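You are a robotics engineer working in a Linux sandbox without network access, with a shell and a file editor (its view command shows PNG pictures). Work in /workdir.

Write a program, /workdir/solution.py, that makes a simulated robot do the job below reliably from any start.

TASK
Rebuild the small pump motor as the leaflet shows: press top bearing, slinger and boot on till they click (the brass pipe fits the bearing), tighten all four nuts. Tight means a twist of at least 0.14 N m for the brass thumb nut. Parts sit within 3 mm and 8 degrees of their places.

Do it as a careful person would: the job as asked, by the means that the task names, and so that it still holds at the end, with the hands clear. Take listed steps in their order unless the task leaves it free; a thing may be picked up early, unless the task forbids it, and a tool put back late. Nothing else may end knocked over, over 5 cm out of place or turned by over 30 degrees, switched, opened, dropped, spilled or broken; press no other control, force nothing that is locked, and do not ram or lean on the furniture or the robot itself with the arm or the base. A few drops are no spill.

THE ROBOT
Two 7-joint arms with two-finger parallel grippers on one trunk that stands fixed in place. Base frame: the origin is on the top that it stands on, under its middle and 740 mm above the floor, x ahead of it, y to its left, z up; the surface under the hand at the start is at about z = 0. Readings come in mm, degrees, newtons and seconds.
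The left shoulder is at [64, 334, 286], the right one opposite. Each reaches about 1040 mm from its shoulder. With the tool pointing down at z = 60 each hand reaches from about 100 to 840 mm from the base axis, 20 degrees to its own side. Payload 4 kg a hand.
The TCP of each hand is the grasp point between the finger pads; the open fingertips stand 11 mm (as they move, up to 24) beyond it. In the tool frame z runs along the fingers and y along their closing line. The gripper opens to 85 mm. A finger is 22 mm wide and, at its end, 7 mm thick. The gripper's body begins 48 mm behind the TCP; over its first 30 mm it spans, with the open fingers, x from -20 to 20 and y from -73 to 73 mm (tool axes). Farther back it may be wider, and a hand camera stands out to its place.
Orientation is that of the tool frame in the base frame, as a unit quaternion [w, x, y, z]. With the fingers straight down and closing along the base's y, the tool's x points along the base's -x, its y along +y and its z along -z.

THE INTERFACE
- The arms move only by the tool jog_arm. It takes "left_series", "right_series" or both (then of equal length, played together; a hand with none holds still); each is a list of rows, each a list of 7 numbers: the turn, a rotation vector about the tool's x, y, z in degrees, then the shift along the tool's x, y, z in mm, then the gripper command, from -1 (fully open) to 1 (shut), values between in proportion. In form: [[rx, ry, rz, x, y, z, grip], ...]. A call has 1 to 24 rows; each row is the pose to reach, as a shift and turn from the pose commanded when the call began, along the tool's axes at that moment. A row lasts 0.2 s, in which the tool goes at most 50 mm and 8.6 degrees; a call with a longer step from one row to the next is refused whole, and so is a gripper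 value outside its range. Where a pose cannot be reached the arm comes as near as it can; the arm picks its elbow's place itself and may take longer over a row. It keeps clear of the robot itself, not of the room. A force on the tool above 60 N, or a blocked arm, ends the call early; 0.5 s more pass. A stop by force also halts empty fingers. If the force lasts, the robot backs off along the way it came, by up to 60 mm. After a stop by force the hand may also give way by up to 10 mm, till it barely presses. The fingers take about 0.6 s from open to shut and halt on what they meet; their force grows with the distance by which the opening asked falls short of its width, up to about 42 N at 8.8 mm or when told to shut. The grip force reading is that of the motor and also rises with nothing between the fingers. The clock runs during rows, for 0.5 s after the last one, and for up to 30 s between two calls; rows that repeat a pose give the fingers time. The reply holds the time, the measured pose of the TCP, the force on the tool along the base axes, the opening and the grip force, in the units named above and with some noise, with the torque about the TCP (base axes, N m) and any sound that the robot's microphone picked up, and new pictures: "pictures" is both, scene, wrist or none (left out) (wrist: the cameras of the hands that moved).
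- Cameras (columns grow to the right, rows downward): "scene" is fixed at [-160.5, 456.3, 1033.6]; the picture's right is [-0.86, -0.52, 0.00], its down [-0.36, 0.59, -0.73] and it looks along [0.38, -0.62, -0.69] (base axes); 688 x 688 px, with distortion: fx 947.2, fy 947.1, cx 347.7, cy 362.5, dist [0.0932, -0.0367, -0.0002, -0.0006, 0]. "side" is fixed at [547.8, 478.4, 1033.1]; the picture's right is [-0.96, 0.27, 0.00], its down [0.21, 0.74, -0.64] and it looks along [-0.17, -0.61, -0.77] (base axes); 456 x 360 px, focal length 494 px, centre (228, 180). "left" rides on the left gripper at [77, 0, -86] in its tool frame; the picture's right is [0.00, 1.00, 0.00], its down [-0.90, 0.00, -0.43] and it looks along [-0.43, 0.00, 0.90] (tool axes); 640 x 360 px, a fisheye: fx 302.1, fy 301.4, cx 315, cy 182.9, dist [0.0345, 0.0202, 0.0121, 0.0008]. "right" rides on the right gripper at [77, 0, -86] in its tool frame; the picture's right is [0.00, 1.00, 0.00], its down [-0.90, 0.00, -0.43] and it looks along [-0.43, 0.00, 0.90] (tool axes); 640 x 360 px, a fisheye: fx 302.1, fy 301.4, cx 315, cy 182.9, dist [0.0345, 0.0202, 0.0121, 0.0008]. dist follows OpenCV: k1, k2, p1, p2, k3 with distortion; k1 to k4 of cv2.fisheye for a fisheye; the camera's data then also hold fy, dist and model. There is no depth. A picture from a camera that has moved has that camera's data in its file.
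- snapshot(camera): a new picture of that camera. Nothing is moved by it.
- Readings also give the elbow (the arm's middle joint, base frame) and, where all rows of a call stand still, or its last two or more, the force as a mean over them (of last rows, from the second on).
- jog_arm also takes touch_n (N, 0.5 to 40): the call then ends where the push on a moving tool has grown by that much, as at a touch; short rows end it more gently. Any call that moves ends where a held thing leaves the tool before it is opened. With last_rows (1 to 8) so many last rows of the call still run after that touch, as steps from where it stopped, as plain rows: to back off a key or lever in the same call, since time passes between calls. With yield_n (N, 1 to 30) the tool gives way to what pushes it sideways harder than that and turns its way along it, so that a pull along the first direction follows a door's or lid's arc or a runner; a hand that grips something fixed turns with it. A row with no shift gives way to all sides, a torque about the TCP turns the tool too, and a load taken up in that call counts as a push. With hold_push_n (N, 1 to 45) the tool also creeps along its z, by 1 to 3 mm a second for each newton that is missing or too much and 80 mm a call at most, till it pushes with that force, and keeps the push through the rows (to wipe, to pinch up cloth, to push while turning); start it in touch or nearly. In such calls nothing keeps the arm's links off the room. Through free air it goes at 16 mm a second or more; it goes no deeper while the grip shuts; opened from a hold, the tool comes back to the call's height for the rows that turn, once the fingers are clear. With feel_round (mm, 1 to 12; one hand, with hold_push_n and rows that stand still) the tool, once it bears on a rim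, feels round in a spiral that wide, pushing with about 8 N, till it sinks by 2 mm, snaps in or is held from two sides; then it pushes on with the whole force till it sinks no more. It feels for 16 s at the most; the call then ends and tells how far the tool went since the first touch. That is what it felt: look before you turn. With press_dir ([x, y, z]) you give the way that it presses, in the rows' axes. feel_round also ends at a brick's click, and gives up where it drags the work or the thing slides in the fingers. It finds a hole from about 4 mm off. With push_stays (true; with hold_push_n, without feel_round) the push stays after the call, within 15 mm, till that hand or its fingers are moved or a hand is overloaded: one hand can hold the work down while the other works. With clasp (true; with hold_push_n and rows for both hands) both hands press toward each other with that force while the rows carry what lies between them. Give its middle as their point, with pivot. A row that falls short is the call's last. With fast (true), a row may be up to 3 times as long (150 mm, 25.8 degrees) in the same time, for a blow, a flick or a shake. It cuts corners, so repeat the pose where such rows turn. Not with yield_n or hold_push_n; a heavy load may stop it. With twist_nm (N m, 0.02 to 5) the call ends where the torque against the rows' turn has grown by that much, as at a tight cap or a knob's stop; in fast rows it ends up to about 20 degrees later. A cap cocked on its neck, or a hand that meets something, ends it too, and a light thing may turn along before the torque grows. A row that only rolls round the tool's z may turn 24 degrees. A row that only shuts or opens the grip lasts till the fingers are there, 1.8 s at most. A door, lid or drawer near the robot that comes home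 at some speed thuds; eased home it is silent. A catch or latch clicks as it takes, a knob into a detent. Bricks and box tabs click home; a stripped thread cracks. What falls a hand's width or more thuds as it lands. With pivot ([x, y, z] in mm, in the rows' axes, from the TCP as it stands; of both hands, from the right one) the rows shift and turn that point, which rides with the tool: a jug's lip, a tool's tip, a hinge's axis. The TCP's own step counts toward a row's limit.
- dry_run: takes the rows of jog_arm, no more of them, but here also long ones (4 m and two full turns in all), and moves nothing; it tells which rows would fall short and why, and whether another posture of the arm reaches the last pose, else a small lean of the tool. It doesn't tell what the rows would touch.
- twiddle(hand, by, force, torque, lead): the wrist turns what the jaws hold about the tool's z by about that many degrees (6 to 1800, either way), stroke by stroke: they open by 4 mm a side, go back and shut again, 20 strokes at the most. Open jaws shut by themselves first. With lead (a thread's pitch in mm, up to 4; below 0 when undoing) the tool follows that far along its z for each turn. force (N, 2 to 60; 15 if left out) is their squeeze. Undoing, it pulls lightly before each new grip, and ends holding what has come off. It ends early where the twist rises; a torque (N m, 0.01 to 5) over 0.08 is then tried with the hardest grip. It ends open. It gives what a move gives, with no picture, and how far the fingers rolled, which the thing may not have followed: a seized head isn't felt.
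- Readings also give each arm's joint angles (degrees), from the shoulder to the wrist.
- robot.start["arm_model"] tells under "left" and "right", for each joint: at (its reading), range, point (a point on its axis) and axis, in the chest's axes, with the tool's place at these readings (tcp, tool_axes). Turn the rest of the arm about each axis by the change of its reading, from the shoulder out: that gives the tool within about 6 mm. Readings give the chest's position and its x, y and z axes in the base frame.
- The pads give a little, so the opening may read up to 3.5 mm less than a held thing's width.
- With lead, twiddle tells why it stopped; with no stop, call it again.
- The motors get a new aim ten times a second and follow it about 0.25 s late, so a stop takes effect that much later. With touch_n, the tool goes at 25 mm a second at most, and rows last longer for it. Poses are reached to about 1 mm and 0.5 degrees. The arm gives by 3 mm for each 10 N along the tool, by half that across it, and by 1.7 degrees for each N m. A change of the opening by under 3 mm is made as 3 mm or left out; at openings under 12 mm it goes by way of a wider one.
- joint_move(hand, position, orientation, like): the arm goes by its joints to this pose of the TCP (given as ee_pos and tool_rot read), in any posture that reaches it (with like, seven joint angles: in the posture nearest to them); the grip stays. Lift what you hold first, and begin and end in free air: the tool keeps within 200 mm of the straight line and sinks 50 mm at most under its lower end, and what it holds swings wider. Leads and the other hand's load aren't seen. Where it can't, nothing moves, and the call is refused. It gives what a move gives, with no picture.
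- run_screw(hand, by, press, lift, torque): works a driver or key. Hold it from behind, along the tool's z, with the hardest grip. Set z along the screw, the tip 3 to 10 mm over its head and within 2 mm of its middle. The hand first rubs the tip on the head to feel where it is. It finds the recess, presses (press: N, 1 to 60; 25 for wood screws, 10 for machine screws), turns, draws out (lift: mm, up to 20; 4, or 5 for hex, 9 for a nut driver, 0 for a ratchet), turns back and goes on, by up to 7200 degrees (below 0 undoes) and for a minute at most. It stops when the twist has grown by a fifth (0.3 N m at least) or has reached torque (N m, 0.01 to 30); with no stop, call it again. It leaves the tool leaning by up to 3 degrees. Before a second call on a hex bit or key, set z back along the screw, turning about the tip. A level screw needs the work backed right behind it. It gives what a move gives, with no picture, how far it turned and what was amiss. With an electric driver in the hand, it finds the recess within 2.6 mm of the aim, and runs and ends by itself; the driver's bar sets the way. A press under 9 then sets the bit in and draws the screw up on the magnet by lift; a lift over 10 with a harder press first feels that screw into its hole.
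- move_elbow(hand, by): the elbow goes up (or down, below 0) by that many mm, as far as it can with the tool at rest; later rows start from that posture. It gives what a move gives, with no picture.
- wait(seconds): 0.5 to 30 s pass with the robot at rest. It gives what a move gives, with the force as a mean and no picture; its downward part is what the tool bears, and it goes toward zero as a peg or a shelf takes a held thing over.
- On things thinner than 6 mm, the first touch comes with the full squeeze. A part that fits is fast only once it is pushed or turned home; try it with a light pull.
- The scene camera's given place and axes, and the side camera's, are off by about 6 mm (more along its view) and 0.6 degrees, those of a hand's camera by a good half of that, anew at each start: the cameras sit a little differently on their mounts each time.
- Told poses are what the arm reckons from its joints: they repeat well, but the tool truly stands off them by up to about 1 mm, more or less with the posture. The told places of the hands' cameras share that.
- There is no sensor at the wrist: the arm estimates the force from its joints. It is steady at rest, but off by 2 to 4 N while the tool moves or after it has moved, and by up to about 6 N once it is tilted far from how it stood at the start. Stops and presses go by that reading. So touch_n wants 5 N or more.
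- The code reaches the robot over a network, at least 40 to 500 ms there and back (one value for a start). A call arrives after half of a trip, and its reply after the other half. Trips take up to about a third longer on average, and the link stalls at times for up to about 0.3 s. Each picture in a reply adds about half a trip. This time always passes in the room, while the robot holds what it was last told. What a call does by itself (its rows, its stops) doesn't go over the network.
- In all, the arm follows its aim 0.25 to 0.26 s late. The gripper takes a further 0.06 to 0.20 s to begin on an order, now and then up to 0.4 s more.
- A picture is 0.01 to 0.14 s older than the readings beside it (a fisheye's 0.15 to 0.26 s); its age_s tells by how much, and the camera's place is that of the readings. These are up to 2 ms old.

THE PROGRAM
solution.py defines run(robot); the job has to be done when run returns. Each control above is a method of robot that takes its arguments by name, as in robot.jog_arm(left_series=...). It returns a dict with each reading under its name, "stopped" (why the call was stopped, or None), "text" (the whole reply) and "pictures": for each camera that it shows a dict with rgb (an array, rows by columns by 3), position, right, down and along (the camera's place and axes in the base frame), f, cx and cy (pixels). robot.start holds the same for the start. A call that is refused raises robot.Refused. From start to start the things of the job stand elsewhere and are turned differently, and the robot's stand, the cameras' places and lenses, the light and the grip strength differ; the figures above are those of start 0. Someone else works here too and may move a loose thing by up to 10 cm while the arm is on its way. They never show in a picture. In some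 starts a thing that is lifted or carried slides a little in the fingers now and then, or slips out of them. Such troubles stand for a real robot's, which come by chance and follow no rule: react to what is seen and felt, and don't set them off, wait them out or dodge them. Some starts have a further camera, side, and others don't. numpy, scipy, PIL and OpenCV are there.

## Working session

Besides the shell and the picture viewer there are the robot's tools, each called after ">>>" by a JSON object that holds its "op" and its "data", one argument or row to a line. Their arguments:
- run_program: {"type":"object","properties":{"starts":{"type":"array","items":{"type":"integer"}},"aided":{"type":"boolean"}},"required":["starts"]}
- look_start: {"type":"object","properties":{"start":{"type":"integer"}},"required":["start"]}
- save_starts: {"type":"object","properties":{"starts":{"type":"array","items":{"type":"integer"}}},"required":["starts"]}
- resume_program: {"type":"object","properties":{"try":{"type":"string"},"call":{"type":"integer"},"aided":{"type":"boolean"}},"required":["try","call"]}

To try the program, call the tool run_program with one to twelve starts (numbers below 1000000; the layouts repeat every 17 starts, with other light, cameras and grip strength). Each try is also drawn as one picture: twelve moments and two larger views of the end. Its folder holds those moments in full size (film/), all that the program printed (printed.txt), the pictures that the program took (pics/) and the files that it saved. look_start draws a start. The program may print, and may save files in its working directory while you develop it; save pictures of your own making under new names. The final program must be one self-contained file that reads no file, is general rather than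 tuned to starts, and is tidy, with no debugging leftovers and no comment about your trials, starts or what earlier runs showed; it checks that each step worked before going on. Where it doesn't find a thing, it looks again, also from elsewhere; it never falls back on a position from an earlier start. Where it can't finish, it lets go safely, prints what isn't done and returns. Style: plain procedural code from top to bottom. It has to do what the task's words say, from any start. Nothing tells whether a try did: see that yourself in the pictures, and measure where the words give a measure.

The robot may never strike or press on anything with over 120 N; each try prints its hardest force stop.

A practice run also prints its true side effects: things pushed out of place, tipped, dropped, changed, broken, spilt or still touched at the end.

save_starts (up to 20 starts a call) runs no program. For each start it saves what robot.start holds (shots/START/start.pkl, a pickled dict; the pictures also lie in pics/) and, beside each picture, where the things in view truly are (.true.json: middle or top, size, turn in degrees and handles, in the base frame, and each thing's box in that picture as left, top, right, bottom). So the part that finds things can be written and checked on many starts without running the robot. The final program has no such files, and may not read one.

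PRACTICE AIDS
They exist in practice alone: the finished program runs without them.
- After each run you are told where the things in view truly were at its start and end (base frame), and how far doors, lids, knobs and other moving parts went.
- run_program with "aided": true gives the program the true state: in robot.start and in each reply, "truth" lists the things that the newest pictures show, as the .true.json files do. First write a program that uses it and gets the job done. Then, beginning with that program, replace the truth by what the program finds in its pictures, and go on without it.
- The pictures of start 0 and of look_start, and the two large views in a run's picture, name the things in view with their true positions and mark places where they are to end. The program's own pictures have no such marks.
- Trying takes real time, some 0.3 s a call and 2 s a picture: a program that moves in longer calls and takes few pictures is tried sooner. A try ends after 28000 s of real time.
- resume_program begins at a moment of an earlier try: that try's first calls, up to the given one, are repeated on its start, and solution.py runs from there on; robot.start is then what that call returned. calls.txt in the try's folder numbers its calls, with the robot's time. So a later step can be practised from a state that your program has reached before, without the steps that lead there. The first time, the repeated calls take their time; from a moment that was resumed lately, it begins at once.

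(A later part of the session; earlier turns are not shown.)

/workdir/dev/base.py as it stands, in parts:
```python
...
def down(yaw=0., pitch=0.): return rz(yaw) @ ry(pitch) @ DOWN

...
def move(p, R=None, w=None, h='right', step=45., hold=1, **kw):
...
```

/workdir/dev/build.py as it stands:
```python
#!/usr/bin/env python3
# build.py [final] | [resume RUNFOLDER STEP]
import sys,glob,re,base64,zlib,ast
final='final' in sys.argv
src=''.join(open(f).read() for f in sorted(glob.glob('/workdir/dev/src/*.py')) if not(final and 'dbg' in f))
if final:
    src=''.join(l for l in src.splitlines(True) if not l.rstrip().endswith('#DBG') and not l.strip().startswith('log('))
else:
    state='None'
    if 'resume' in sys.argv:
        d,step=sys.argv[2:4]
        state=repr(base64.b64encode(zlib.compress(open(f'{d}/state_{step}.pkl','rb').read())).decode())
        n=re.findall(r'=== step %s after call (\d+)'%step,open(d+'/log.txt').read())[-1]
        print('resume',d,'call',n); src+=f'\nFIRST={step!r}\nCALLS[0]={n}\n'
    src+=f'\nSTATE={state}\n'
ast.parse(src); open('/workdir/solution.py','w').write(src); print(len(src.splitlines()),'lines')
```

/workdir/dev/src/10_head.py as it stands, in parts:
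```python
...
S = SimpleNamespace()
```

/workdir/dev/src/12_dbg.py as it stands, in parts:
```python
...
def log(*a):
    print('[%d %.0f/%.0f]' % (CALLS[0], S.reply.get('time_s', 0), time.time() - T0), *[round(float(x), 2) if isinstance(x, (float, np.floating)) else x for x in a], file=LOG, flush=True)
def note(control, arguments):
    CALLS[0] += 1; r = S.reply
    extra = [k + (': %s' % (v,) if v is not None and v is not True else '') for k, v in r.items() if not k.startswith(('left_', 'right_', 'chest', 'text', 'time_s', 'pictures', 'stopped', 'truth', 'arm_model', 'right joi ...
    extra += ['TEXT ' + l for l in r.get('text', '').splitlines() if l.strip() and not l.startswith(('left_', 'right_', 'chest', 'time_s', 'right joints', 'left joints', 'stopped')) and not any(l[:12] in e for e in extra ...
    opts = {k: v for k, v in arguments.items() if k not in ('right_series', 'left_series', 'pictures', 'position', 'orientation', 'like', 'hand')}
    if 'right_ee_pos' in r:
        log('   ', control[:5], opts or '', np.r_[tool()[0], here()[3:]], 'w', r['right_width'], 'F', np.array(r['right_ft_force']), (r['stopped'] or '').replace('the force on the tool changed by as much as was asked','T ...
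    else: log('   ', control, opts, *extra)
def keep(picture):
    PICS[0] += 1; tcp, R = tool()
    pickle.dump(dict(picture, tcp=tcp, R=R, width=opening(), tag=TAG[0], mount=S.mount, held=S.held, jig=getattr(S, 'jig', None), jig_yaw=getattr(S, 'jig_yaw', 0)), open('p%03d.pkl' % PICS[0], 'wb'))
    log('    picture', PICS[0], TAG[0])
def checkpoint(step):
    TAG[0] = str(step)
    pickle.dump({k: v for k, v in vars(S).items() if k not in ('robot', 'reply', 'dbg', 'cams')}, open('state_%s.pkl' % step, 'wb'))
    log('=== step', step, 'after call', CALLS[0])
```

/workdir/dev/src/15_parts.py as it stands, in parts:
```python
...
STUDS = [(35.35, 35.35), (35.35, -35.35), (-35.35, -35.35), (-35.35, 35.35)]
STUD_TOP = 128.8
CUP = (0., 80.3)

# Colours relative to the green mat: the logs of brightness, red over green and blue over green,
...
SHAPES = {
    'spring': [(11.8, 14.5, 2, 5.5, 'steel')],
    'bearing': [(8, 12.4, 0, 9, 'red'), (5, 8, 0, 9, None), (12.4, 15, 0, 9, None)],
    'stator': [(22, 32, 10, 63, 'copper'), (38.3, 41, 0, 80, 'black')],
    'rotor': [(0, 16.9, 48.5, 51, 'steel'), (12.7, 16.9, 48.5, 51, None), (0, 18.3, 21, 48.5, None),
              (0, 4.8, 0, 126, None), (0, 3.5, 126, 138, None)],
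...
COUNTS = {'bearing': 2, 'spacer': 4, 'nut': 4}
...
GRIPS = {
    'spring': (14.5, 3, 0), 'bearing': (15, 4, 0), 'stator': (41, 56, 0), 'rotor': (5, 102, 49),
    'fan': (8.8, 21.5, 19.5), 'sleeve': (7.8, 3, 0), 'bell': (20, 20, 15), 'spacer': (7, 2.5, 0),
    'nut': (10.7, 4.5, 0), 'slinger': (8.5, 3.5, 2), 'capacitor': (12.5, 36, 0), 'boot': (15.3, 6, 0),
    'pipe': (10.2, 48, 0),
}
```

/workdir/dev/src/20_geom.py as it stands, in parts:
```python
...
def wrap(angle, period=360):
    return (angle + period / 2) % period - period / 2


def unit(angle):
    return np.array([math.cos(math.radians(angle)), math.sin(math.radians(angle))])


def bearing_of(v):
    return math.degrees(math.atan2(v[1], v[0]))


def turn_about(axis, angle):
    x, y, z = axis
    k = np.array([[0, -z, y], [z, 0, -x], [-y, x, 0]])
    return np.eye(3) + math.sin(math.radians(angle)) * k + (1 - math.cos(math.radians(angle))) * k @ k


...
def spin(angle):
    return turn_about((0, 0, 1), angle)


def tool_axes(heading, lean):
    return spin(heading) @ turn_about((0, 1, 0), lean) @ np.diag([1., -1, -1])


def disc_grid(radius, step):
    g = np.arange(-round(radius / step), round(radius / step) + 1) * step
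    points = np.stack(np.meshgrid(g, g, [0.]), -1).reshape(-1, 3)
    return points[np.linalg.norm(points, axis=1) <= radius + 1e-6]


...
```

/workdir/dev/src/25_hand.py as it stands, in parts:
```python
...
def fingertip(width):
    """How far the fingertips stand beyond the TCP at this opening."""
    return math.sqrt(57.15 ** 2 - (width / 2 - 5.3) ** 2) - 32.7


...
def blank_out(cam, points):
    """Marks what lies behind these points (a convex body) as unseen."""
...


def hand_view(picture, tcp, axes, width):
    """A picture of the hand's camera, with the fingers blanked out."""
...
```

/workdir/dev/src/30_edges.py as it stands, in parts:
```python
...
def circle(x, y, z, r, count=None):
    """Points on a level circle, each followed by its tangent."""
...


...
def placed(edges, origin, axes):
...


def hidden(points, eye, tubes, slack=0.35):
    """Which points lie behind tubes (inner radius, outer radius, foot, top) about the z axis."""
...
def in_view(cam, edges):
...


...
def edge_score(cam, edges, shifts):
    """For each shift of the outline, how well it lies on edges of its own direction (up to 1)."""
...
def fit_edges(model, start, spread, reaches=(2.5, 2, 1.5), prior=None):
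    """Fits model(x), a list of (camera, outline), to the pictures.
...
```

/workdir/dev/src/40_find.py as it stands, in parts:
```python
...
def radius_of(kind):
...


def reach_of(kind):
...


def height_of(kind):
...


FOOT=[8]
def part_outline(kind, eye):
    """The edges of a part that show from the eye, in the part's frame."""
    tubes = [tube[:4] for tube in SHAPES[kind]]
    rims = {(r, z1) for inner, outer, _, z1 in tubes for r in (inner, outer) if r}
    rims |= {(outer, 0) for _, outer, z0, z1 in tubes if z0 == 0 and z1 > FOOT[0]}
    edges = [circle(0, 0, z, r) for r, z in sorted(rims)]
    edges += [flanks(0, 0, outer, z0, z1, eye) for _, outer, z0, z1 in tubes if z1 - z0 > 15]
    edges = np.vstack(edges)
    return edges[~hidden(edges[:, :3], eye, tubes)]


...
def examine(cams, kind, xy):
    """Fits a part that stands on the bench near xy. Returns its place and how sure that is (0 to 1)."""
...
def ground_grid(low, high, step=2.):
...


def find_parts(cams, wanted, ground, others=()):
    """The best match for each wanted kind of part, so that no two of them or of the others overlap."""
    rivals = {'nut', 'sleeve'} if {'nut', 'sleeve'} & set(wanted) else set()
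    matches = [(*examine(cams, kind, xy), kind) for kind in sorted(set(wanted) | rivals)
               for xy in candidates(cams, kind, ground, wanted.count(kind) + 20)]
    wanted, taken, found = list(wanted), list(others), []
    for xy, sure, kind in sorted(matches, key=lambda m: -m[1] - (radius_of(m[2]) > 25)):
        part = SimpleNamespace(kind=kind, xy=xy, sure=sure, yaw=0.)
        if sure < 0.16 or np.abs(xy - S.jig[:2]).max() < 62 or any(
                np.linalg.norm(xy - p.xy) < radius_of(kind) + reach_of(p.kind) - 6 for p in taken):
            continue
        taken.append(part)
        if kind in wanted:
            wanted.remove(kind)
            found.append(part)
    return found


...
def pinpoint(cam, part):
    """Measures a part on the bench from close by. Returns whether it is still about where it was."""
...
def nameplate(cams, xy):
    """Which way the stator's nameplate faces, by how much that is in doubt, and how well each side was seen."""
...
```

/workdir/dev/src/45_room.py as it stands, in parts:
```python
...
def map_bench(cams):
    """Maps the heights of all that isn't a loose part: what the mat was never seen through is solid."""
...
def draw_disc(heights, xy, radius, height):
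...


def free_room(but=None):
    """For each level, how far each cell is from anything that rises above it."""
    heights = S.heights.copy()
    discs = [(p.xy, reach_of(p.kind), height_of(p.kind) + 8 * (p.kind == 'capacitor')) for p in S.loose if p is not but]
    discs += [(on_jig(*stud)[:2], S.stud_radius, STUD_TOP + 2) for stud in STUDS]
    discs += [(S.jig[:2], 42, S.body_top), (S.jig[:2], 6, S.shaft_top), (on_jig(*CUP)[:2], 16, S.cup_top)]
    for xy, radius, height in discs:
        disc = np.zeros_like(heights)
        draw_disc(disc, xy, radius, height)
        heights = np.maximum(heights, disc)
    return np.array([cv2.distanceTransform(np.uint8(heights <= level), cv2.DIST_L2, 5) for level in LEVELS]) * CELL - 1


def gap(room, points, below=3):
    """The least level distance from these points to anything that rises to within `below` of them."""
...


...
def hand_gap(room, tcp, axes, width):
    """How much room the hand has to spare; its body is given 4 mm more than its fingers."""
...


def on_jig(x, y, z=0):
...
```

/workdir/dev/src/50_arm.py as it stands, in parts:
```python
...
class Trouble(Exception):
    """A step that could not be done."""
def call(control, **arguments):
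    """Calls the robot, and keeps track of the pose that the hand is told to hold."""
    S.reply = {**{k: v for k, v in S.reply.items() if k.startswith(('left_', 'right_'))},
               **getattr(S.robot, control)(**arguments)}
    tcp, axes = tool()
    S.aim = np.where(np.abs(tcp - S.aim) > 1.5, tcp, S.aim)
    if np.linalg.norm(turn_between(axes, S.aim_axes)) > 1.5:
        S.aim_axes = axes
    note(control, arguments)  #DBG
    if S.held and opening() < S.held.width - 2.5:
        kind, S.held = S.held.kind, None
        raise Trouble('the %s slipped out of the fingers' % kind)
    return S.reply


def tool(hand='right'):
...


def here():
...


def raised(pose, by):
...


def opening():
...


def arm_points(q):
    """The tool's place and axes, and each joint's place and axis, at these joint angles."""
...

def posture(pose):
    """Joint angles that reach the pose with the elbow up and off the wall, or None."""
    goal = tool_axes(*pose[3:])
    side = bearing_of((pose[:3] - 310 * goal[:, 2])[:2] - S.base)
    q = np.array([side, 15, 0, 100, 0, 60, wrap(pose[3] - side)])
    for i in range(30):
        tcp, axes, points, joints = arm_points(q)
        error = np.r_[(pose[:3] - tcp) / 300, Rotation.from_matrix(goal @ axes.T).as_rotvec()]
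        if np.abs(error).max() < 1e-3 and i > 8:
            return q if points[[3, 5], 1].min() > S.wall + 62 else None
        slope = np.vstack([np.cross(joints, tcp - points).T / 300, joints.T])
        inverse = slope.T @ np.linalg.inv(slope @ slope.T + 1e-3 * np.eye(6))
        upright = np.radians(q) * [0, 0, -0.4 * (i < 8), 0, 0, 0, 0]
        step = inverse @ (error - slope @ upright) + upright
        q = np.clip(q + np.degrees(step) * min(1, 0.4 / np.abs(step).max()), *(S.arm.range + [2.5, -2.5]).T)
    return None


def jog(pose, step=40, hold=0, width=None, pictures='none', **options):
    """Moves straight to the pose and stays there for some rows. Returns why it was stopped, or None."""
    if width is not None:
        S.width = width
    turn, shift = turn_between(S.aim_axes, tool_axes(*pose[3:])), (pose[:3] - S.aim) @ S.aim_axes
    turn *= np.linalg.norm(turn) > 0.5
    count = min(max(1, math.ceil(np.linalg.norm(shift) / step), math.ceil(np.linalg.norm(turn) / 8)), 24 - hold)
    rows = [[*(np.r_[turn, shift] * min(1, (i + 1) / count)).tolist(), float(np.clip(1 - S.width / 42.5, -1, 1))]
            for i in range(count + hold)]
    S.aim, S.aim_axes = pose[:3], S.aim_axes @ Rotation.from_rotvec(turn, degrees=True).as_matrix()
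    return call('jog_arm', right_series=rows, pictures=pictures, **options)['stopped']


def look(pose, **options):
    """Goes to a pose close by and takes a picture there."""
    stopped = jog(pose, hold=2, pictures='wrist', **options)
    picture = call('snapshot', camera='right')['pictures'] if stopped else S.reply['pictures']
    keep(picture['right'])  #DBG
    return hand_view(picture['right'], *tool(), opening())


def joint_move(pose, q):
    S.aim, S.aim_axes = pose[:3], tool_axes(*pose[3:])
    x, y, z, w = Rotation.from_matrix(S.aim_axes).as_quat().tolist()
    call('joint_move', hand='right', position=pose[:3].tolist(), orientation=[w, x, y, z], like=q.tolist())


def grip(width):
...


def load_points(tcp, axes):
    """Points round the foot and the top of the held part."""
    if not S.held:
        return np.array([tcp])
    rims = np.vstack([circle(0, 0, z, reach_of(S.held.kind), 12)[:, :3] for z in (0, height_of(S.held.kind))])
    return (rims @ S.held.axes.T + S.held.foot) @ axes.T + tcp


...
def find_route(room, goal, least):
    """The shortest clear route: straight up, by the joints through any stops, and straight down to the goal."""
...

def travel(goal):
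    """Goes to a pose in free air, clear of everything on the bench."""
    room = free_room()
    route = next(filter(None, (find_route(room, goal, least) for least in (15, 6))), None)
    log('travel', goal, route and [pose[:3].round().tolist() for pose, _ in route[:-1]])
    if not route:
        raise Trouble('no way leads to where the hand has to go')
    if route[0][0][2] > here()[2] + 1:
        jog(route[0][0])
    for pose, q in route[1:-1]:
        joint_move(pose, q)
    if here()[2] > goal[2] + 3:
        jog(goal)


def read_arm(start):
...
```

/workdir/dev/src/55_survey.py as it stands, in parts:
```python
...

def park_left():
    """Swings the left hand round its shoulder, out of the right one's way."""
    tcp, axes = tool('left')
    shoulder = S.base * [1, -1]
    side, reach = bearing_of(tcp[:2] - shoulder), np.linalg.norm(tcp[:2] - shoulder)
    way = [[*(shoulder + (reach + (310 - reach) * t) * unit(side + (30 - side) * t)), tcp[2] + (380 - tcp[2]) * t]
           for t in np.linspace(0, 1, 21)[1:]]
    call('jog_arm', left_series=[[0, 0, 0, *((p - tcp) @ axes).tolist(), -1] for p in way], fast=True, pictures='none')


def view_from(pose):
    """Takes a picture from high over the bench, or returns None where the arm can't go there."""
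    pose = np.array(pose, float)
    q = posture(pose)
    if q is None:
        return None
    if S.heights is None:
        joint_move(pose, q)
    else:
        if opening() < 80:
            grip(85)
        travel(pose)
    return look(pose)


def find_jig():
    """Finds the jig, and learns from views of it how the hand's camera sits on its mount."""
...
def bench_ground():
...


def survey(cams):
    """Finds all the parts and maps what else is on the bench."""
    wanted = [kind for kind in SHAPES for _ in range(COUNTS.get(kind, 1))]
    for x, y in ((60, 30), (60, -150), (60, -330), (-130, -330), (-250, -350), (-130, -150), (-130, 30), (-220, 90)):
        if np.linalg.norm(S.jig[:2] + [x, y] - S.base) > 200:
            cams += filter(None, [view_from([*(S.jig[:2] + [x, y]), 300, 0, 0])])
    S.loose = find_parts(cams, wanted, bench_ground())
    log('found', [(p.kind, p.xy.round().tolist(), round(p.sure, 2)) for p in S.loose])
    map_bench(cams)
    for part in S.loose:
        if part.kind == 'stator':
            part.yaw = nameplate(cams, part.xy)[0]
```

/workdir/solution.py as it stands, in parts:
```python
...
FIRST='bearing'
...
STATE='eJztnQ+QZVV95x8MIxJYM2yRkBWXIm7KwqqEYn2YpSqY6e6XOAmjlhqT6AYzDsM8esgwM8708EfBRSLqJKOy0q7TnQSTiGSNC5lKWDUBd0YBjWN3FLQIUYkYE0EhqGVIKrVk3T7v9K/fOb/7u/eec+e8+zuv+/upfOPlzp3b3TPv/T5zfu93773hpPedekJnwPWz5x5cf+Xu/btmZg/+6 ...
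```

```bash
cd /workdir; python3 - <<'E'
def sub(p,a,b,n=1):
    p='dev/src/'+p; s=open(p).read(); assert s.count(a)>=1,(p,a); open(p,'w').write(s.replace(a,b) if n==0 else s.replace(a,b,n))
sub('40_find.py',"FOOT=[8]\n","")
sub('40_find.py',"z1 > FOOT[0]","z1 > 8")
sub('40_find.py',"sure=sure, yaw=0.)","sure=sure, yaw=0., tight=False)")
sub('15_parts.py',"CUP = (0., 80.3)\n","SHAFT_TOP = 160.\nCUP = (0., 80.3)\nPITCH = 0.8\n")
sub('45_room.py','''def free_room(but=None):
    """For each level, how far each cell is from anything that rises above it."""
    heights = S.heights.copy()
    discs = [(p.xy, reach_of(p.kind), height_of(p.kind) + 8 * (p.kind == 'capacitor')) for p in S.loose if p is not but]
    discs += [(on_jig(*stud)[:2], S.stud_radius, STUD_TOP + 2) for stud in STUDS]
    discs += [(S.jig[:2], 42, S.body_top), (S.jig[:2], 6, S.shaft_top), (on_jig(*CUP)[:2], 16, S.cup_top)]
''','''def free_room(but=(), finished=False, margin=0):
    """For each level, how far each cell is from anything that rises above it.

    Some loose parts may be left out, the rest given a margin, and the motor taken as finished.
    """
    heights, fitted = S.heights.copy(), SHAPES if finished else S.fitted
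    discs = [(p.xy, reach_of(p.kind) + margin, height_of(p.kind) + 8 * (p.kind == 'capacitor'))
             for p in S.loose if not any(p is other for other in but)]
    discs += [(on_jig(*stud)[:2], 11 if 'bell' in fitted else 3, 138 if 'nut' in fitted else 131) for stud in STUDS]
    discs += [(S.jig[:2], 42, 132 if 'bell' in fitted else 103 if 'stator' in fitted else 31),
              (S.jig[:2], 15, (SHAFT_TOP + 32 * (S.pipe is not None)) * ('rotor' in fitted)),
              (on_jig(*CUP)[:2], 16, 84 if 'capacitor' in fitted else 32)]
''')
sub('50_arm.py','''    S.reply = {**{k: v for k, v in S.reply.items() if k.startswith(('left_', 'right_'))},
               **getattr(S.robot, control)(**arguments)}
''','''    try:
        reply = getattr(S.robot, control)(**arguments)
    except S.robot.Refused as refusal:
        S.aim, S.aim_axes = tool()
        raise Trouble('the robot refused a move (%s)' % refusal)
    S.reply = {**{k: v for k, v in S.reply.items() if k.startswith(('left_', 'right_'))}, **reply}
''')
sub('50_arm.py','''def posture(pose):
    """Joint angles that reach the pose with the elbow up and off the wall, or None."""
    goal = tool_axes(*pose[3:])
    side = bearing_of((pose[:3] - 310 * goal[:, 2])[:2] - S.base)
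    q = np.array([side, 15, 0, 100, 0, 60, wrap(pose[3] - side)])
''','''def solve_joints(pose, swing):
    """Joint angles that reach the pose with the upper arm twisted by about that much, or None."""
    goal = tool_axes(*pose[3:])
    side = bearing_of((pose[:3] - 310 * goal[:, 2])[:2] - S.base)
    q = np.array([side - swing, 15, swing, 100, 0, 60, wrap(pose[3] - side)])
''')
sub('50_arm.py',"            return q if points[[3, 5], 1].min() > S.wall + 62 else None\n","            return q\n")
sub('50_arm.py',"upright = np.radians(q) * [0, 0,","upright = np.radians(q - swing) * [0, 0,")
sub('50_arm.py','''def jog(pose,''','''def posture(pose):
    """Joint angles that reach the pose with the elbow up and off the wall, or None."""
    for swing in (0, 35, -35, 70, -70):
        q = solve_joints(pose, swing)
        if q is None and not swing or q is not None and arm_points(q)[2][[3, 5], 1].min() > S.wall + 62:
            return q
    return None


def reachable(*poses):
    return all(posture(pose) is not None for pose in poses)


def jog(pose,''')
sub('50_arm.py','''    """Points round the foot and the top of the held part."""
    if not S.held:
        return np.array([tcp])
    rims = np.vstack([circle(0, 0, z, reach_of(S.held.kind), 12)[:, :3] for z in (0, height_of(S.held.kind))])
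''','''    """Points on the foot and the top of the held part."""
    if not S.held:
        return np.array([tcp])
    reach, top = reach_of(S.held.kind), height_of(S.held.kind)
    rims = np.vstack([circle(0, 0, z, r, 12)[:, :3] for z, r in ((0, reach), (0, reach / 3), (top, reach))])
''')
sub('50_arm.py','''    """Goes to a pose in free air, clear of everything on the bench."""
    room = free_room()
    route = next(filter(None, (find_route(room, goal, least) for least in (15, 6))), None)
''','''    """Goes to a pose in free air, clear of everything on the bench; if it can, also of where parts may have gone."""
    routes = (find_route(free_room(margin=margin), goal, least) for margin, least in ((100, 15), (0, 15), (0, 6)))
    route = next(filter(None, routes), None)
''')
sub('50_arm.py','''        jog(route[0][0])
''','''        move(route[0][0])
''')
sub('50_arm.py','''        jog(goal)
''','''        move(goal)
''')
sub('50_arm.py','''def look(pose, **options):''','''def move(pose, **options):
    """Moves straight to a pose in free air."""
    if jog(pose, **options):
        raise Trouble('the hand met something')


def look(pose, **options):''')
sub('50_arm.py','''    return hand_view(picture['right'], *tool(), opening())''','''    return hand_view(picture['right'], *tool(), opening())''')
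sub('50_arm.py','''    call('joint_move', hand='right', position=pose[:3].tolist(), orientation=[w, x, y, z], like=q.tolist())
''','''    if call('joint_move', hand='right', position=pose[:3].tolist(), orientation=[w, x, y, z], like=q.tolist())['stopped']:
        raise Trouble('the arm met something')
''')
sub('55_survey.py','''def survey(cams):
    """Finds all the parts and maps what else is on the bench."""
    wanted = [kind for kind in SHAPES for _ in range(COUNTS.get(kind, 1))]
    for x, y in ((60, 30), (60, -150), (60, -330), (-130, -330), (-250, -350), (-130, -150), (-130, 30), (-220, 90)):
        if np.linalg.norm(S.jig[:2] + [x, y] - S.base) > 200:
            cams += filter(None, [view_from([*(S.jig[:2] + [x, y]), 300, 0, 0])])
    S.loose = find_parts(cams, wanted, bench_ground())
    log('found', [(p.kind, p.xy.round().tolist(), round(p.sure, 2)) for p in S.loose])
    map_bench(cams)
''','''def wanted():
    """The kinds of all the parts that should be on the bench."""
    return [kind for kind in SHAPES if kind != 'pipe' or not S.pipe
            for _ in range(COUNTS.get(kind, 1) - S.fitted.count(kind))]


def survey(cams):
    """Finds the parts and maps what else is on the bench. Where one is missing, it looks again from elsewhere."""
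    for z, heading, spots in SURVEYS:
        for xy in S.jig[:2] + spots:
            if np.linalg.norm(xy - S.base) > 200:
                cams += filter(None, [view_from([*xy, z, heading, 0])])
        S.loose = find_parts(cams, wanted(), bench_ground())
        log('found', len(S.loose), 'of', len(wanted()), [(p.kind, p.xy.round().tolist(), round(p.sure, 2)) for p in S.loose])
        map_bench(cams)
        if len(S.loose) == len(wanted()):
            break
''')
sub('55_survey.py','''def park_left():''','''# Rounds of views: the hand's height and heading, and its places relative to the jig.
SURVEYS = [
    (300, 0, [(60, 30), (60, -150), (60, -330), (-130, -330), (-250, -350), (-130, -150), (-130, 30), (-220, 90)]),
    (260, -90, [(-250, 200), (-80, 200), (90, 170), (90, -60), (-60, -60), (-200, -20), (-60, -230), (90, -250), (-200, -300)]),
]


def park_left():''')
sub('55_survey.py','''    q = posture(pose)
    if q is None:
        return None
    if S.heights is None:
        joint_move(pose, q)
    else:
        if opening() < 80:
            grip(85)
        travel(pose)
''','''    q = posture(pose)
    if q is None or S.heights is not None and hand_gap(free_room(), pose[:3], tool_axes(*pose[3:]), 85) < 8:
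        return None
    if S.heights is None:
        joint_move(pose, q)
    else:
        travel(pose)
''')
sub('55_survey.py','''    return look(pose)
''','''    return look(pose, width=85)
''')
E
cat > dev/src/60_pick.py <<'E'

# ---------------------------------------------------------------- taking parts and putting them down

def grasp_pose(kind, xy, heading, lean):
    """The pose that holds a part standing at xy; a leaning hand holds it near the fingers' low corner."""
    radius, height, floor = GRIPS[kind]
    across = np.clip(lean / 4, -9, 9)
    height = max(height, floor + 1.5 + (11 - abs(across)) * math.sin(math.radians(abs(lean))))
    tcp = np.array([*xy, S.bench + height]) - tool_axes(heading, lean) @ [across, 0, fingertip(2 * radius)]
    return np.array([*tcp, heading, lean])


def backed(pose, by):
    return pose - np.r_[tool_axes(*pose[3:])[:, 2] * by, 0, 0]


def hover_pose(kind, grasp):
    return backed(grasp, height_of(kind) - GRIPS[kind][1] + 32 + (35 if radius_of(kind) > 25 else 0))


def grasps(part, room):
    """Yields the poses and openings with which the part can be taken: upright ones first, then leaning ones."""
    headings = range(0, 360, 5)
    if part.kind == 'stator':
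        headings = [part.yaw + quarter + off for quarter in range(0, 360, 90) for off in range(-15, 16, 5)]
    for leans, least in (([0], 2), (range(-60, 46, 5), 0)):
        options = []
        for lean, heading, margin in itertools.product(leans, headings, (6, 3)):
            pose, width = grasp_pose(part.kind, part.xy, heading, lean), min(85, 2 * (GRIPS[part.kind][0] + margin))
            side = (pose[:2] + 310 * math.sin(math.radians(lean)) * unit(heading)) - S.base
            if np.linalg.norm(side) > 200 and abs(wrap(heading - bearing_of(side))) < 170:
                spare = hand_gap(room, pose[:3], tool_axes(heading, lean), width)
                if spare > least:
                    options.append((abs(lean) / 4 + 40 / spare + 12 / margin + abs(wrap(heading)) / 90, pose, width))
        for _, pose, width in sorted(options, key=lambda o: o[0]):
            if reachable(pose, hover_pose(part.kind, pose)):
                yield pose, width


def can_take(part, room):
    return next(grasps(part, room), None) is not None


def face_nameplate(part):
    """Looks at the stator from its sides until it is clear which way its nameplate faces."""
    cams, tried, aim, room = [], [], part.yaw, free_room()
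    for _ in range(7):
        poses = [np.array([*(part.xy + out * unit(side)), z, side + turn, 0])
                 for side in range(0, 360, 15) for out, z, turn in ((60, 150, 0), (100, 230, 0), (190, 260, 180))
                 if all(abs(wrap(side - old)) > 25 for old in tried)]
        poses.sort(key=lambda p: abs(wrap(bearing_of(p[:2] - part.xy) - aim)) + p[2] / 4)
        pose = next((p for p in poses if hand_gap(room, p[:3], tool_axes(*p[3:]), 85) > 12 and reachable(p)), None)
        if pose is None:
            break
        tried.append(bearing_of(pose[:2] - part.xy))
        cams.append(view_from(pose))
        xy, sure = examine(cams, 'stator', part.xy)
        part.yaw, doubt, seen = nameplate(cams, xy)
        log('nameplate', part.yaw, doubt, xy - part.xy, sure)
        if doubt < 9:
            return
        aim = part.yaw if doubt < 90 else np.convolve(np.tile(seen, 3), np.hanning(121), 'same')[360:720].argmin()
    if not cams or doubt > 30:
        raise Trouble('the nameplate of the stator was not found')


def gauge(cam, slide):
    """Measures how the held part sits in the fingers; it may have slid along its axis by about that much."""
    held, tall = S.held, height_of(S.held.kind) > 50
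    middle = held.foot + held.axes[:, 2] * (GRIPS[held.kind][1] + 3)

    def sits(x):
        tilt = turn_about((0, 1, 0), x[3])
        return middle + x[:3] + tilt @ (held.foot - middle), tilt @ held.axes

    def seen(x):
        foot, axes = sits(x)
        return cam.tcp + cam.tool @ foot, cam.tool @ axes

    spread = np.array([1.5, 0.15 if len(S.centres) > 1 else 0.7, slide, min(slide, 1.5) if tall else 0.01])
    prior = np.array([0, np.median(S.centres or [0]) - held.foot[1], 0, 0])
    steps = np.stack(np.meshgrid(*(np.arange(-n, n + 1) * 0.5 for n in (8, round(3 * spread[1]), round(6 * slide)))), -1)
    steps, options = steps.reshape(-1, 3), []
    for tilt in range(-12, 13) if tall and slide > 1 else [0]:
        origin, axes = seen(prior + [0, 0, 0, tilt])
        edges = in_view(cam, placed(part_outline(held.kind, (cam.eye - origin) @ axes), origin, axes))
        scores = edge_score(cam, edges, steps @ cam.tool.T) - 0.002 * (steps ** 2).sum(1) - 0.004 * abs(tilt)
        options.append((scores.max(), prior + [*steps[scores.argmax()], tilt], placed(edges, -origin @ axes, axes.T)))
    score, start, edges = max(options, key=lambda o: o[0])
    x, share = fit_edges(lambda x: [(cam, placed(edges, *seen(x)))], start, spread, (2, 1.5, 1.5), prior)
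    log('gauge', held.kind, round(score, 2), x.round(2).tolist(), share)
    if share > 0.3:
        held.foot, held.axes = sits(x)
        if radius_of(held.kind) >= 15 and slide < 1:
            S.centres.append(held.foot[1])
    versus_truth()  #DBG


def close_on(kind):
    """Shuts the fingers on a part and returns a picture of it."""
    cam = look(here(), width=0)
    if abs(opening() + 1 - 2 * GRIPS[kind][0]) > 3:
        raise Trouble('the fingers missed the ' + kind)
    return cam


def take(part):
    """Takes a part from the bench and lifts it a little. A neighbour that is in the way is set aside first."""
    if not can_take(part, free_room([part])):
        for other in sorted(S.loose, key=lambda p: np.linalg.norm(p.xy - part.xy))[1:5]:
            if other.kind != 'pipe' and can_take(part, free_room([part, other])) and can_take(other, free_room([other])):
                take(other)
                set_aside(away_from=part.xy)
                break
    pose, width = next(grasps(part, free_room([part])), (None, None))
    if pose is None:
        raise Trouble('the hand has no room to take the ' + part.kind)
    log('take', part.kind, pose, width)
    hover = hover_pose(part.kind, pose)
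    S.width = width
    travel(hover)
    if not pinpoint(look(hover), part):
        raise Trouble('the %s is no longer where it was' % part.kind)
    pose = grasp_pose(part.kind, part.xy, *pose[3:])
    move(backed(pose, height_of(part.kind) - GRIPS[part.kind][1] + 5))
    move(pose, step=4, touch_n=9)
    cam = close_on(part.kind)
    S.held = SimpleNamespace(kind=part.kind, foot=([*part.xy, S.bench] - cam.tcp) @ cam.tool * [1, 0, 1],
                             axes=tool_axes(*pose[3:]).T @ spin(part.yaw), width=opening(), tight=part.tight,
                             home=part.xy, heading=pose[3])
    S.loose = [p for p in S.loose if p is not part]
    gauge(cam, 0.2)
    move(raised(here(), 30), step=15)


def held_lean():
    return bearing_of(-S.held.axes[[2, 0], 2])


def held_yaw(heading):
    """Which way the held part faces when the hand has this heading."""
    return bearing_of(tool_axes(heading, held_lean()) @ S.held.axes[:, 0])


def holding_at(foot, heading):
    """The pose at which the held part stands upright with its foot at that point."""
    return np.array([*(foot - tool_axes(heading, held_lean()) @ S.held.foot), heading, held_lean()])


def held_foot():
    tcp, axes = tool()
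    return tcp + axes @ S.held.foot


def depth():
    return held_foot()[2] - S.bench


def sink(pose):
    """Lowers the hand to the pose, or until what it holds bears on something."""
    for _ in range(4):
        before = here()[2]
        if before > pose[2] + 9:
            jog(raised(pose, 7), step=4, touch_n=7)
        jog(raised(pose, max(0, here()[2] - 9 - pose[2])), step=1, touch_n=5)
        if here()[2] < pose[2] + 5 or here()[2] > before - 3:
            return


def let_go(margin=5):
    kind, S.held = S.held.kind, None
    grip(min(85, 2 * (GRIPS[kind][0] + margin)))


def put_down(xy, heading):
    """Stands the held part on the bench."""
    held, spot = S.held, np.array([*xy, S.bench])
    travel(raised(holding_at(spot, heading), 30))
    gauge(look(here()), 1.5)
    move(raised(holding_at(spot, heading), 16))
    sink(raised(holding_at(spot, heading), -3))
    if depth() > 4:
        draw_disc(S.heights, xy, reach_of(held.kind), depth() + 5)
        raise Trouble('something is in the way of the ' + held.kind)
    part = SimpleNamespace(kind=held.kind, xy=held_foot()[:2], yaw=held_yaw(heading), tight=held.tight)
    S.loose.append(part)
    let_go()
    move(hover_pose(part.kind, here()))
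    return part


def set_aside(away_from=None):
    """Stands the held part on a free spot where the upright hand can take it."""
    room, kind, now, options = free_room(finished=True), S.held.kind, here(), []
    for spot in ground_grid(S.jig[:2] + [-240, -400], S.jig[:2] + [100, 170], 15).reshape(-1, 3):
        spare = gap(room, np.array([spot])) - reach_of(kind)
        if spare > 15 and 275 < np.linalg.norm(spot[:2] - S.base) < 600 and (
                away_from is None or np.linalg.norm(spot[:2] - away_from) > 130):
            options.append((np.linalg.norm(spot[:2] - now[:2]) / 10 + np.linalg.norm(spot - S.jig) / 20 - min(spare, 60), spot))
    for _, spot in sorted(options, key=lambda o: o[0]):
        turned = now[3] + bearing_of(spot[:2] - S.base) - bearing_of(now[:2] - S.base)
        for heading in turned + np.array([0, 30, -30, 60, -60]):
            poses = holding_at(spot, heading), grasp_pose(kind, spot[:2], held_yaw(heading) if kind == 'stator' else 0, 0)
            width = min(85, 2 * GRIPS[kind][0] + 12)
            if all(hand_gap(room, p[:3], tool_axes(*p[3:]), width) > 10 for p in poses) and reachable(*poses):
                log('set aside', kind, poses[0])
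                return put_down(spot[:2], heading)
    raise Trouble('there is no free spot for the ' + kind)


def loose(kind):
    """The part of this kind that is nearest to the jig; a bearing that proved tight comes last."""
    parts = [p for p in S.loose if p.kind == kind]
    if not parts:
        raise Trouble('the %s was not found' % kind)
    return min(parts, key=lambda p: (p.tight, np.linalg.norm(p.xy - S.jig[:2])))


def fetch(kind):
    """Takes a part of this kind with the hand upright; one that needs a leaning hand is first stood elsewhere."""
    part = loose(kind)
    if kind == 'stator':
        face_nameplate(part)
    for _ in range(3):
        take(part)
        if abs(held_lean()) < 3:
            return
        part = set_aside()
    raise Trouble('the %s could not be taken upright' % kind)

E
cat > dev/src/70_fit.py <<'E'

# ---------------------------------------------------------------- fitting parts

def lower_onto(xy, entry, seat, heading):
    """Lowers the held part over a point of the jig, from its entry height until its foot is at its seat."""
    def at(z):
        return holding_at(on_jig(*xy, z), heading)

    travel(at(entry + 20))
    for count in range(3):
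        gauge(look(at(entry + 20), step=15), 1.5)
        move(at(entry + 6))
        sink(at(seat - 2))
        if count and depth() > seat + 2.5:
            jog(here(), hold=3, hold_push_n=8, feel_round=3)
            sink(np.r_[here()[:2], at(seat - 2)[2:]])
        log('foot', (held_foot() - on_jig(*xy)).round(1).tolist(), 'seat', seat)
        if depth() < seat + 2.5:
            return
        move(raised(here(), entry + 6 - depth()), step=10)
    raise Trouble('the %s does not go down to its seat' % S.held.kind)


def inspect(kind, xy, seat, heading):
    """Looks from above at a part's place on the jig. Returns whether the part sits there."""
    pose = np.array([*on_jig(*xy, max(seat + height_of(kind) + 60, 135 + 60 * ('rotor' in S.fitted))), heading, 0])
    if np.linalg.norm(pose[:2] - here()[:2]) < 6:
        move(raised(here(), pose[2] - here()[2]), step=25)
    else:
        travel(pose)
    cam, heights, scores = look(pose, width=max(S.width, 45)), np.arange(-8, 26, 2), []
    for z in seat + heights:
        origin = on_jig(*xy, z)
        edges = part_outline(kind, cam.eye - origin)
        edges = in_view(cam, placed(edges[edges[:, 2] > height_of(kind) - (5 if kind == 'fan' else 25)], origin, np.eye(3)))
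        if kind == 'spring':
            edges = edges[~hidden(edges[:, :3] - S.jig, cam.eye - S.jig, [(15.25, 19.6, 0, 26.9)])]
        scores.append(edge_score(cam, edges, disc_grid(1, 0.5)).max())
    score = np.array(scores)[abs(heights) <= 2].max()
    log('inspect', kind, round(score, 2), round(max(scores), 2), heights[np.argmax(scores)])
    if kind in ('rotor', 'fan', 'sleeve', 'bearing', 'bell') and seat + height_of(kind) > 100:
        find_tip(cam)
    return score > 0.2 and score > 0.85 * max(scores)


def find_tip(cam):
    """Measures where the tip of the shaft is; it leans a little until the end bell is on."""
    origin, shifts = on_jig(0, 0, SHAFT_TOP - height_of('rotor')), disc_grid(5, 0.5)
    edges = part_outline('rotor', cam.eye - origin)
    edges = edges[edges[:, 2] > 112]
    scores = edge_score(cam, placed(edges, origin, np.eye(3)), shifts)
    x, share = fit_edges(lambda x: [(cam, placed(edges, origin + x, np.eye(3)))], shifts[scores.argmax()], [2, 2, 0.3])
    log('tip', x.round(2).tolist(), share, scores.max())
    if share > 0.3:
        S.tip = x[:2] @ spin(S.jig_yaw)[:2, :2]


def shift_by(shift):
    """Shifts the pose that the hand is told to hold, whatever it bears on."""
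    count = min(20, math.ceil(np.linalg.norm(shift)))
    grip_order = float(np.clip(1 - S.width / 42.5, -1, 1))
    rows = [[0, 0, 0, *(shift @ S.aim_axes * min(1, (i + 1) / count)).tolist(), grip_order] for i in range(count + 2)]
    return call('jog_arm', right_series=rows, pictures='none')


def push_home():
    """Pushes down, harder step by step, until a click is heard. The hand leans in to make up for the arm's give."""
    start, clicked, count = here(), False, 0
    step = 3.5 * np.r_[-0.16 * unit(bearing_of(start[:2] - S.base) + 10), -1]
    while not clicked and count < 10 and S.reply['right_ft_force'][2] < 36:
        clicked, count = 'snap' in str(shift_by(step).get('heard')), count + 1
    shift_by(-count * step)
    return clicked


def press_top(xy, top, heading):
    """Presses with the shut fingertips on what stands at a point of the jig. Returns whether it clicked."""
    pose = np.array([*on_jig(*xy, top + fingertip(0)), heading, 0])
    if np.linalg.norm(pose[:2] - here()[:2]) > 6 or abs(wrap(heading - here()[3])) > 20:
        travel(raised(pose, 25))
    move(raised(pose, 25))
    move(raised(pose, 6), width=0, hold=3)
    jog(raised(pose, -6), step=1, touch_n=5)
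    log('touch', tool()[0][2] - fingertip(0) - S.bench, 'expected', top)
    clicked = abs(here()[2] - pose[2]) < 4 and push_home()
    move(raised(here(), 35), step=10)
    return clicked


def hand_pose_over(rotor):
    """A pose from which a bearing can be slid onto the rotor where it stands on the bench, or None."""
    room = free_room([rotor])
    for heading in sorted(range(-150, 151, 15), key=abs):
        low = raised(grasp_pose('bearing', rotor.xy, heading, 0), 85)
        if hand_gap(room, low[:3], tool_axes(heading, 0), 30) > 12 and reachable(low, raised(low, 100)):
            return low
    return None


def is_tight(rotor):
    """Tries the held bearing lightly on the rotor's shaft: a press fit stops at its seat, a plain one slides past."""
    pose = hand_pose_over(rotor)
    if pose is None:
        raise Trouble('there is no room over the rotor')

    def at(z):
        return holding_at(np.array([*rotor.xy, S.bench + z]), pose[3])

    travel(at(185))
    cam = look(at(185))
    gauge(cam, 1.5)
    blank_out(cam, load_points(cam.tcp, cam.tool))
    if not pinpoint(cam, rotor):
        raise Trouble('the rotor is no longer where it was')
    move(at(170))
    move(at(142), step=15)
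    sink(at(88))
    reached = depth()
    log('dry fit', reached)
    move(at(150), step=8)
    if reached > 99:
        raise Trouble('the bearing does not go onto the shaft')
    return reached > 91.5


def fetch_plain_bearing():
    """The two bearings look alike, but only one is a press fit on the shaft. This takes the other."""
    if not any(p.tight for p in S.loose):
        if hand_pose_over(loose('rotor')) is None:
            take(loose('rotor'))
            set_aside()
        fetch('bearing')
        S.held.tight = is_tight(loose('rotor'))
        if not S.held.tight:
            return
        set_aside()
    fetch('bearing')


def screw(degrees):
    """Turns the nut between the fingers by that much, or until it is tight. Returns how far, and whether it is."""
    rolled, tight, S.held = 0, False, None
    for _ in range(8):
        if tight or rolled > degrees - 20:
            break
        reply = call('twiddle', hand='right', by=min(degrees - rolled, 1800), lead=PITCH, torque=0.2)
        rolled, tight = rolled + reply['fingers rolled'], 'torque asked' in str(reply['stopped'])
    S.width = opening()
    return rolled, tight


def stud_heading(stud):
    return wrap(bearing_of(stud) + 90, 180)

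E
cat > dev/src/90_main.py <<'E'

# ---------------------------------------------------------------- the steps of the leaflet

def fit(kind, xy, entry, release, seat, heading=0):
    """Fits a part at a point of the jig (the shaft's tip if None): lowers it, lets go, and checks where it sits."""
    xy = S.tip if xy is None else xy
    lost = wanted().count(kind) > sum(p.kind == kind for p in S.loose)
    if not (lost and inspect(kind, xy, seat, heading)):
        if kind == 'bearing' and kind not in S.fitted:
            fetch_plain_bearing()
        else:
            fetch(kind)
        turn = {'stator': wrap(180 + S.jig_yaw - held_yaw(0)), 'bell': wrap(S.jig_yaw - held_yaw(0), 90)}.get(kind, heading)
        lower_onto(xy, entry, release, turn)
        if kind == 'nut':
            screw(1500)
        else:
            if kind == 'slinger' and push_home():
                S.clicked.append(kind)
            let_go()
        if not inspect(kind, xy, seat, here()[3]):
            raise Trouble('the %s does not sit in its place' % kind)
    S.fitted.append(kind)


def clear_the_jig():
    """Moves those parts away from the jig that the hand could not take, or would brush, as the motor grows."""
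    room = free_room(S.loose, finished=True)
    for part in list(S.loose):
        distance = np.linalg.norm(part.xy - S.jig[:2])
        if part.kind not in ('spring', 'stator', 'pipe') and distance < 170 and any(part is p for p in S.loose):
            if part.kind == 'rotor' and distance < 125 or not can_take(part, room):
                take(part)
                set_aside()


def set_pipe_on():
    """Stands the pipe on the top bearing."""
    take(loose('pipe'))
    heading = next((h for h in sorted(range(-150, 151, 30), key=abs)
                    if reachable(*(holding_at(on_jig(0, 0, z), h) for z in (125, 180)))), 0)
    lower_onto(S.tip, SHAFT_TOP, 125.7, heading)
    S.pipe = SimpleNamespace(held=S.held, pose=here())
    let_go()
    move(hover_pose('pipe', here()))


def press_bearing():
    if not press_top(S.tip, 190, 0):
        raise Trouble('the top bearing did not click')


def put_pipe_back():
    """Takes the pipe off the shaft and stands it where it stood."""
    held = S.pipe.held
    pose = raised(S.pipe.pose, -1.2)
    S.width = 2 * GRIPS['pipe'][0] + 12
    travel(hover_pose('pipe', pose))
    move(backed(pose, 22), hold=2)
    move(pose, step=4, touch_n=9)
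    close_on('pipe')
    S.held = held
    move(raised(here(), 50), step=10)
    S.pipe = None
    put_down(held.home, held.heading)


def tighten_nuts():
    """Tightens the nuts crosswise, round after round, until none of them turns any more."""
    firm = 0
    for stud in [STUDS[i] for i in (0, 2, 1, 3)] * 4:
        pose = raised(grasp_pose('nut', on_jig(*stud)[:2], stud_heading(stud), 0), 120.5)
        S.width = 2 * GRIPS['nut'][0] + 11
        travel(raised(pose, 45))
        move(raised(pose, 14))
        move(pose, step=4, touch_n=9)
        rolled, tight = screw(3000)
        if not (inspect('nut', stud, 120, here()[3]) and tight):
            raise Trouble('a nut does not tighten')
        firm = firm + 1 if rolled < 25 else 1
        if firm == 4:
            return
    raise Trouble('the nuts keep turning')


def press_slinger():
    """Presses the slinger once more where it has not clicked yet."""
    if 'slinger' not in S.clicked:
        pose = raised(grasp_pose('slinger', S.jig[:2], 0, 0), 131.5)
        S.width = 28
        travel(raised(pose, 45))
        move(pose, step=4, touch_n=9)
        close_on('slinger')
        clicked = push_home()
        grip(28)
        move(raised(here(), 50), step=15)
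        if not clicked:
            raise Trouble('the slinger did not click')


def press_boot():
    if not press_top(CUP, 83.5, 90):
        raise Trouble('the boot did not click')


# Each step: what it does, its function and that function's arguments.
STEPS = [
    ('clear the room round the jig', clear_the_jig),
    ('fit the wave spring', fit, 'spring', (0, 0), 27, 26, 14),
    ('fit the bottom bearing', fit, 'bearing', (0, 0), 27, 24.5, 22),
    ('fit the stator', fit, 'stator', (0, 0), STUD_TOP, 22, 22),
    ('fit the rotor', fit, 'rotor', (0, 0), 106, 22, 22),
    ('fit the fan', fit, 'fan', None, SHAFT_TOP, 76, 76),
    ('fit the sleeve', fit, 'sleeve', None, SHAFT_TOP, 103.5, 103.5),
    ('fit the top bearing', fit, 'bearing', None, SHAFT_TOP, 117, 116.7),
    ('set the pipe on the top bearing', set_pipe_on),
    ('press the top bearing on', press_bearing),
    ('put the pipe back', put_pipe_back),
    ('fit the end bell', fit, 'bell', (0, 0), SHAFT_TOP, 98, 98),
    *[('fit spacer %d' % (i + 1), fit, 'spacer', stud, STUD_TOP, 110, 110, stud_heading(stud)) for i, stud in enumerate(STUDS)],
    *[('run on nut %d' % (i + 1), fit, 'nut', stud, STUD_TOP, 124.8, 121.5, stud_heading(stud)) for i, stud in enumerate(STUDS)],
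    ('tighten the nuts', tighten_nuts),
    ('fit the slinger', fit, 'slinger', None, SHAFT_TOP, 131.5, 130.5),
    ('press the slinger on', press_slinger),
    ('fit the capacitor', fit, 'capacitor', CUP, 32, 12, 12, 90),
    ('fit the boot', fit, 'boot', CUP, 76, 62.7, 62.7, 90),
    ('press the boot on', press_boot),
]


def get_clear():
    """Lifts the hand straight out of whatever it was at, and puts down what it holds."""
    if not S.held:
        grip(min(85, opening() + 8))
    low = min(load_points(*tool())[:, 2].min(), here()[2] - 25) - S.bench
    over_jig = np.linalg.norm(here()[:2] - S.jig[:2]) < 110
    rise = (SHAFT_TOP + 15 if over_jig else 70) - low
    if rise > 0 and jog(raised(here(), rise), step=5, touch_n=15) and S.held:
        let_go()
        jog(raised(here(), rise), step=5, touch_n=15)
    if S.held and S.held.kind == 'pipe':
        put_down(S.held.home, S.held.heading)
    if S.held:
        set_aside()


def attempt(step, *arguments):
    """Does a step. After a trouble it gets clear, looks the bench over anew and tries again."""
    for count in range(5):
        try:
            if count:
                get_clear()
                survey([])
            return step(*arguments)
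        except Trouble as trouble:
            print('Trouble: %s.' % trouble)
            log('TROUBLE', trouble)
    raise Trouble('five tries failed')


def run(robot):
    vars(S).update(robot=robot, reply=robot.start, mount=np.zeros(6), heights=None, wall=-999, held=None, pipe=None,
                   width=85, centres=[], loose=[], fitted=[], clicked=[], tip=np.zeros(2))
    S.aim, S.aim_axes = tool()
    read_arm(robot.start)
    steps = list(STEPS)
    try:
        if not restore(steps):  #DBG
         survey(find_jig())
        while steps:
            checkpoint(len(STEPS) - len(steps), steps[0][0])  #DBG
            attempt(*steps[0][1:])
            steps.pop(0)
    except Trouble as trouble:
        print('Stopped: %s. Not done: %s.' % (trouble, '; '.join(step[0] for step in steps)))
    try:
        if S.heights is not None:
            get_clear()
            view_from([*(S.jig[:2] + [0, -60]), 300, 0, 0])
    except Trouble as trouble:
        print('The hand could not be drawn clear: %s.' % trouble)
    if not steps:
        print('The motor is rebuilt.')
E
python3 - <<'E'
p='/workdir/dev/src/12_dbg.py'; s=open(p).read()
s=s[:s.index('def checkpoint')]+'''def checkpoint(step, name):
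    TAG[0] = str(step)
    pickle.dump({k: v for k, v in vars(S).items() if k not in ('robot', 'reply', 'dbg', 'cams')}, open('state_%s.pkl' % step, 'wb'))
    log('=== step', step, 'after call', CALLS[0], name)
    if step >= LAST: raise SystemExit
def restore(steps):
    if STATE:
        vars(S).update(pickle.loads(zlib.decompress(base64.b64decode(STATE)))); del steps[:int(FIRST)]
    return bool(STATE)
SEEN = []
def watch_truth():
    for t in S.reply.get('truth') or []:
        c = np.array(t['centre'])
        if S.held and S.held.kind in t['name'] and np.linalg.norm(c - held_foot()) < t['size'][2] / 2 + 25: continue
        if not any(n == t['name'] and np.linalg.norm(c - o) < 2.5 and abs(k - t['tilt']) < 3 for n, o, k in SEEN):
            if sum(n == t['name'] for n, o, k in SEEN) >= max([v for k, v in COUNTS.items() if k in t['name']] + [1]) - ('nut' in t['name']):
                log('    TRUTH', t['name'], t['centre'], 'yaw', t['yaw'], 'tilt', t['tilt'], t['foot_top_z'])
            SEEN.append((t['name'], c, t['tilt']))
def versus_truth():
    tcp, R = tool(); h = S.held
    for t in S.reply.get('truth') or []:
        mid = tcp + R @ (h.foot + h.axes[:, 2] * t['size'][2] / 2)
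        if h.kind in t['name'] and np.linalg.norm(t['centre'] - mid) < 30:
            log('    held truly off by', (t['centre'] - mid) @ R, 'tilt', t['tilt'], 'told tilt', round(math.degrees(math.acos(min(1, (R @ h.axes)[2, 2]))), 1))
'''
s=s.replace("    else: log('   ', control, opts, *extra)\n","    else: log('   ', control, opts, *extra)\n    watch_truth()\n")
s=s.replace("jig_yaw=getattr(S, 'jig_yaw', 0))","jig_yaw=getattr(S, 'jig_yaw', 0), truth=S.reply.get('truth'))")
open(p,'w').write(s)
p='/workdir/dev/build.py'; s=open(p).read()
s=s.replace("    src+=f'\\nSTATE={state}\\n'","    last=[a[5:] for a in sys.argv if a.startswith('last=')]\n    src+=f'\\nSTATE={state}\\nLAST={last[0] if last else 99}\\n'")
s=s.replace("ast.parse(src)","if final: src=src.replace('\\n         survey(find_jig())','\\n        survey(find_jig())')\nast.parse(src)")
open(p,'w').write(s)
E
sed -i 's/    if step >= LAST: raise SystemExit/    if step >= LAST: S.heights = None; raise Trouble("stopped for development")/' dev/src/12_dbg.py
dev/build.py last=0
```

```text
1517 lines
```

```bash
cd /workdir; cat > dev/sub.py <<'E'
def sub(p,a,b,n=1):
    p='/workdir/dev/src/'+p; s=open(p).read(); assert s.count(a)>=1,(p,a); open(p,'w').write(s.replace(a,b) if n==0 else s.replace(a,b,n))
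E
python3 - <<'E'
exec(open('/workdir/dev/sub.py').read())
sub('50_arm.py','def travel(goal):','def travel(goal, width=None):')
sub('50_arm.py','''    """Goes to a pose in free air, clear of everything on the bench; if it can, also of where parts may have gone."""
''','''    """Goes to a pose in free air, clear of everything on the bench; if it can, also of where parts may have gone.

    The empty fingers are set to the width before the hand comes down.
    """
''')
sub('50_arm.py','''    if here()[2] > goal[2] + 3:
''','''    if width:
        grip(width)
    if here()[2] > goal[2] + 3:
''')
sub('50_arm.py','''    if width:
        grip(width)
''','''    if width is not None:
        S.width = width
        if here()[2] > goal[2] + 3 and opening() > width + 15:
            grip(width)
''')
sub('60_pick.py','''    S.width = width
    travel(hover)
''','''    travel(hover, width)
''')
sub('90_main.py','''    S.width = 2 * GRIPS['pipe'][0] + 12
    travel(hover_pose('pipe', pose))
''','''    travel(hover_pose('pipe', pose), 2 * GRIPS['pipe'][0] + 12)
''')
sub('90_main.py','''        S.width = 2 * GRIPS['nut'][0] + 11
        travel(raised(pose, 45))
''','''        travel(raised(pose, 45), 2 * GRIPS['nut'][0] + 11)
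''')
sub('90_main.py','''        S.width = 28
        travel(raised(pose, 45))
''','''        travel(raised(pose, 45), 28)
''')
E
dev/build.py last=0
```

```text
1520 lines
```

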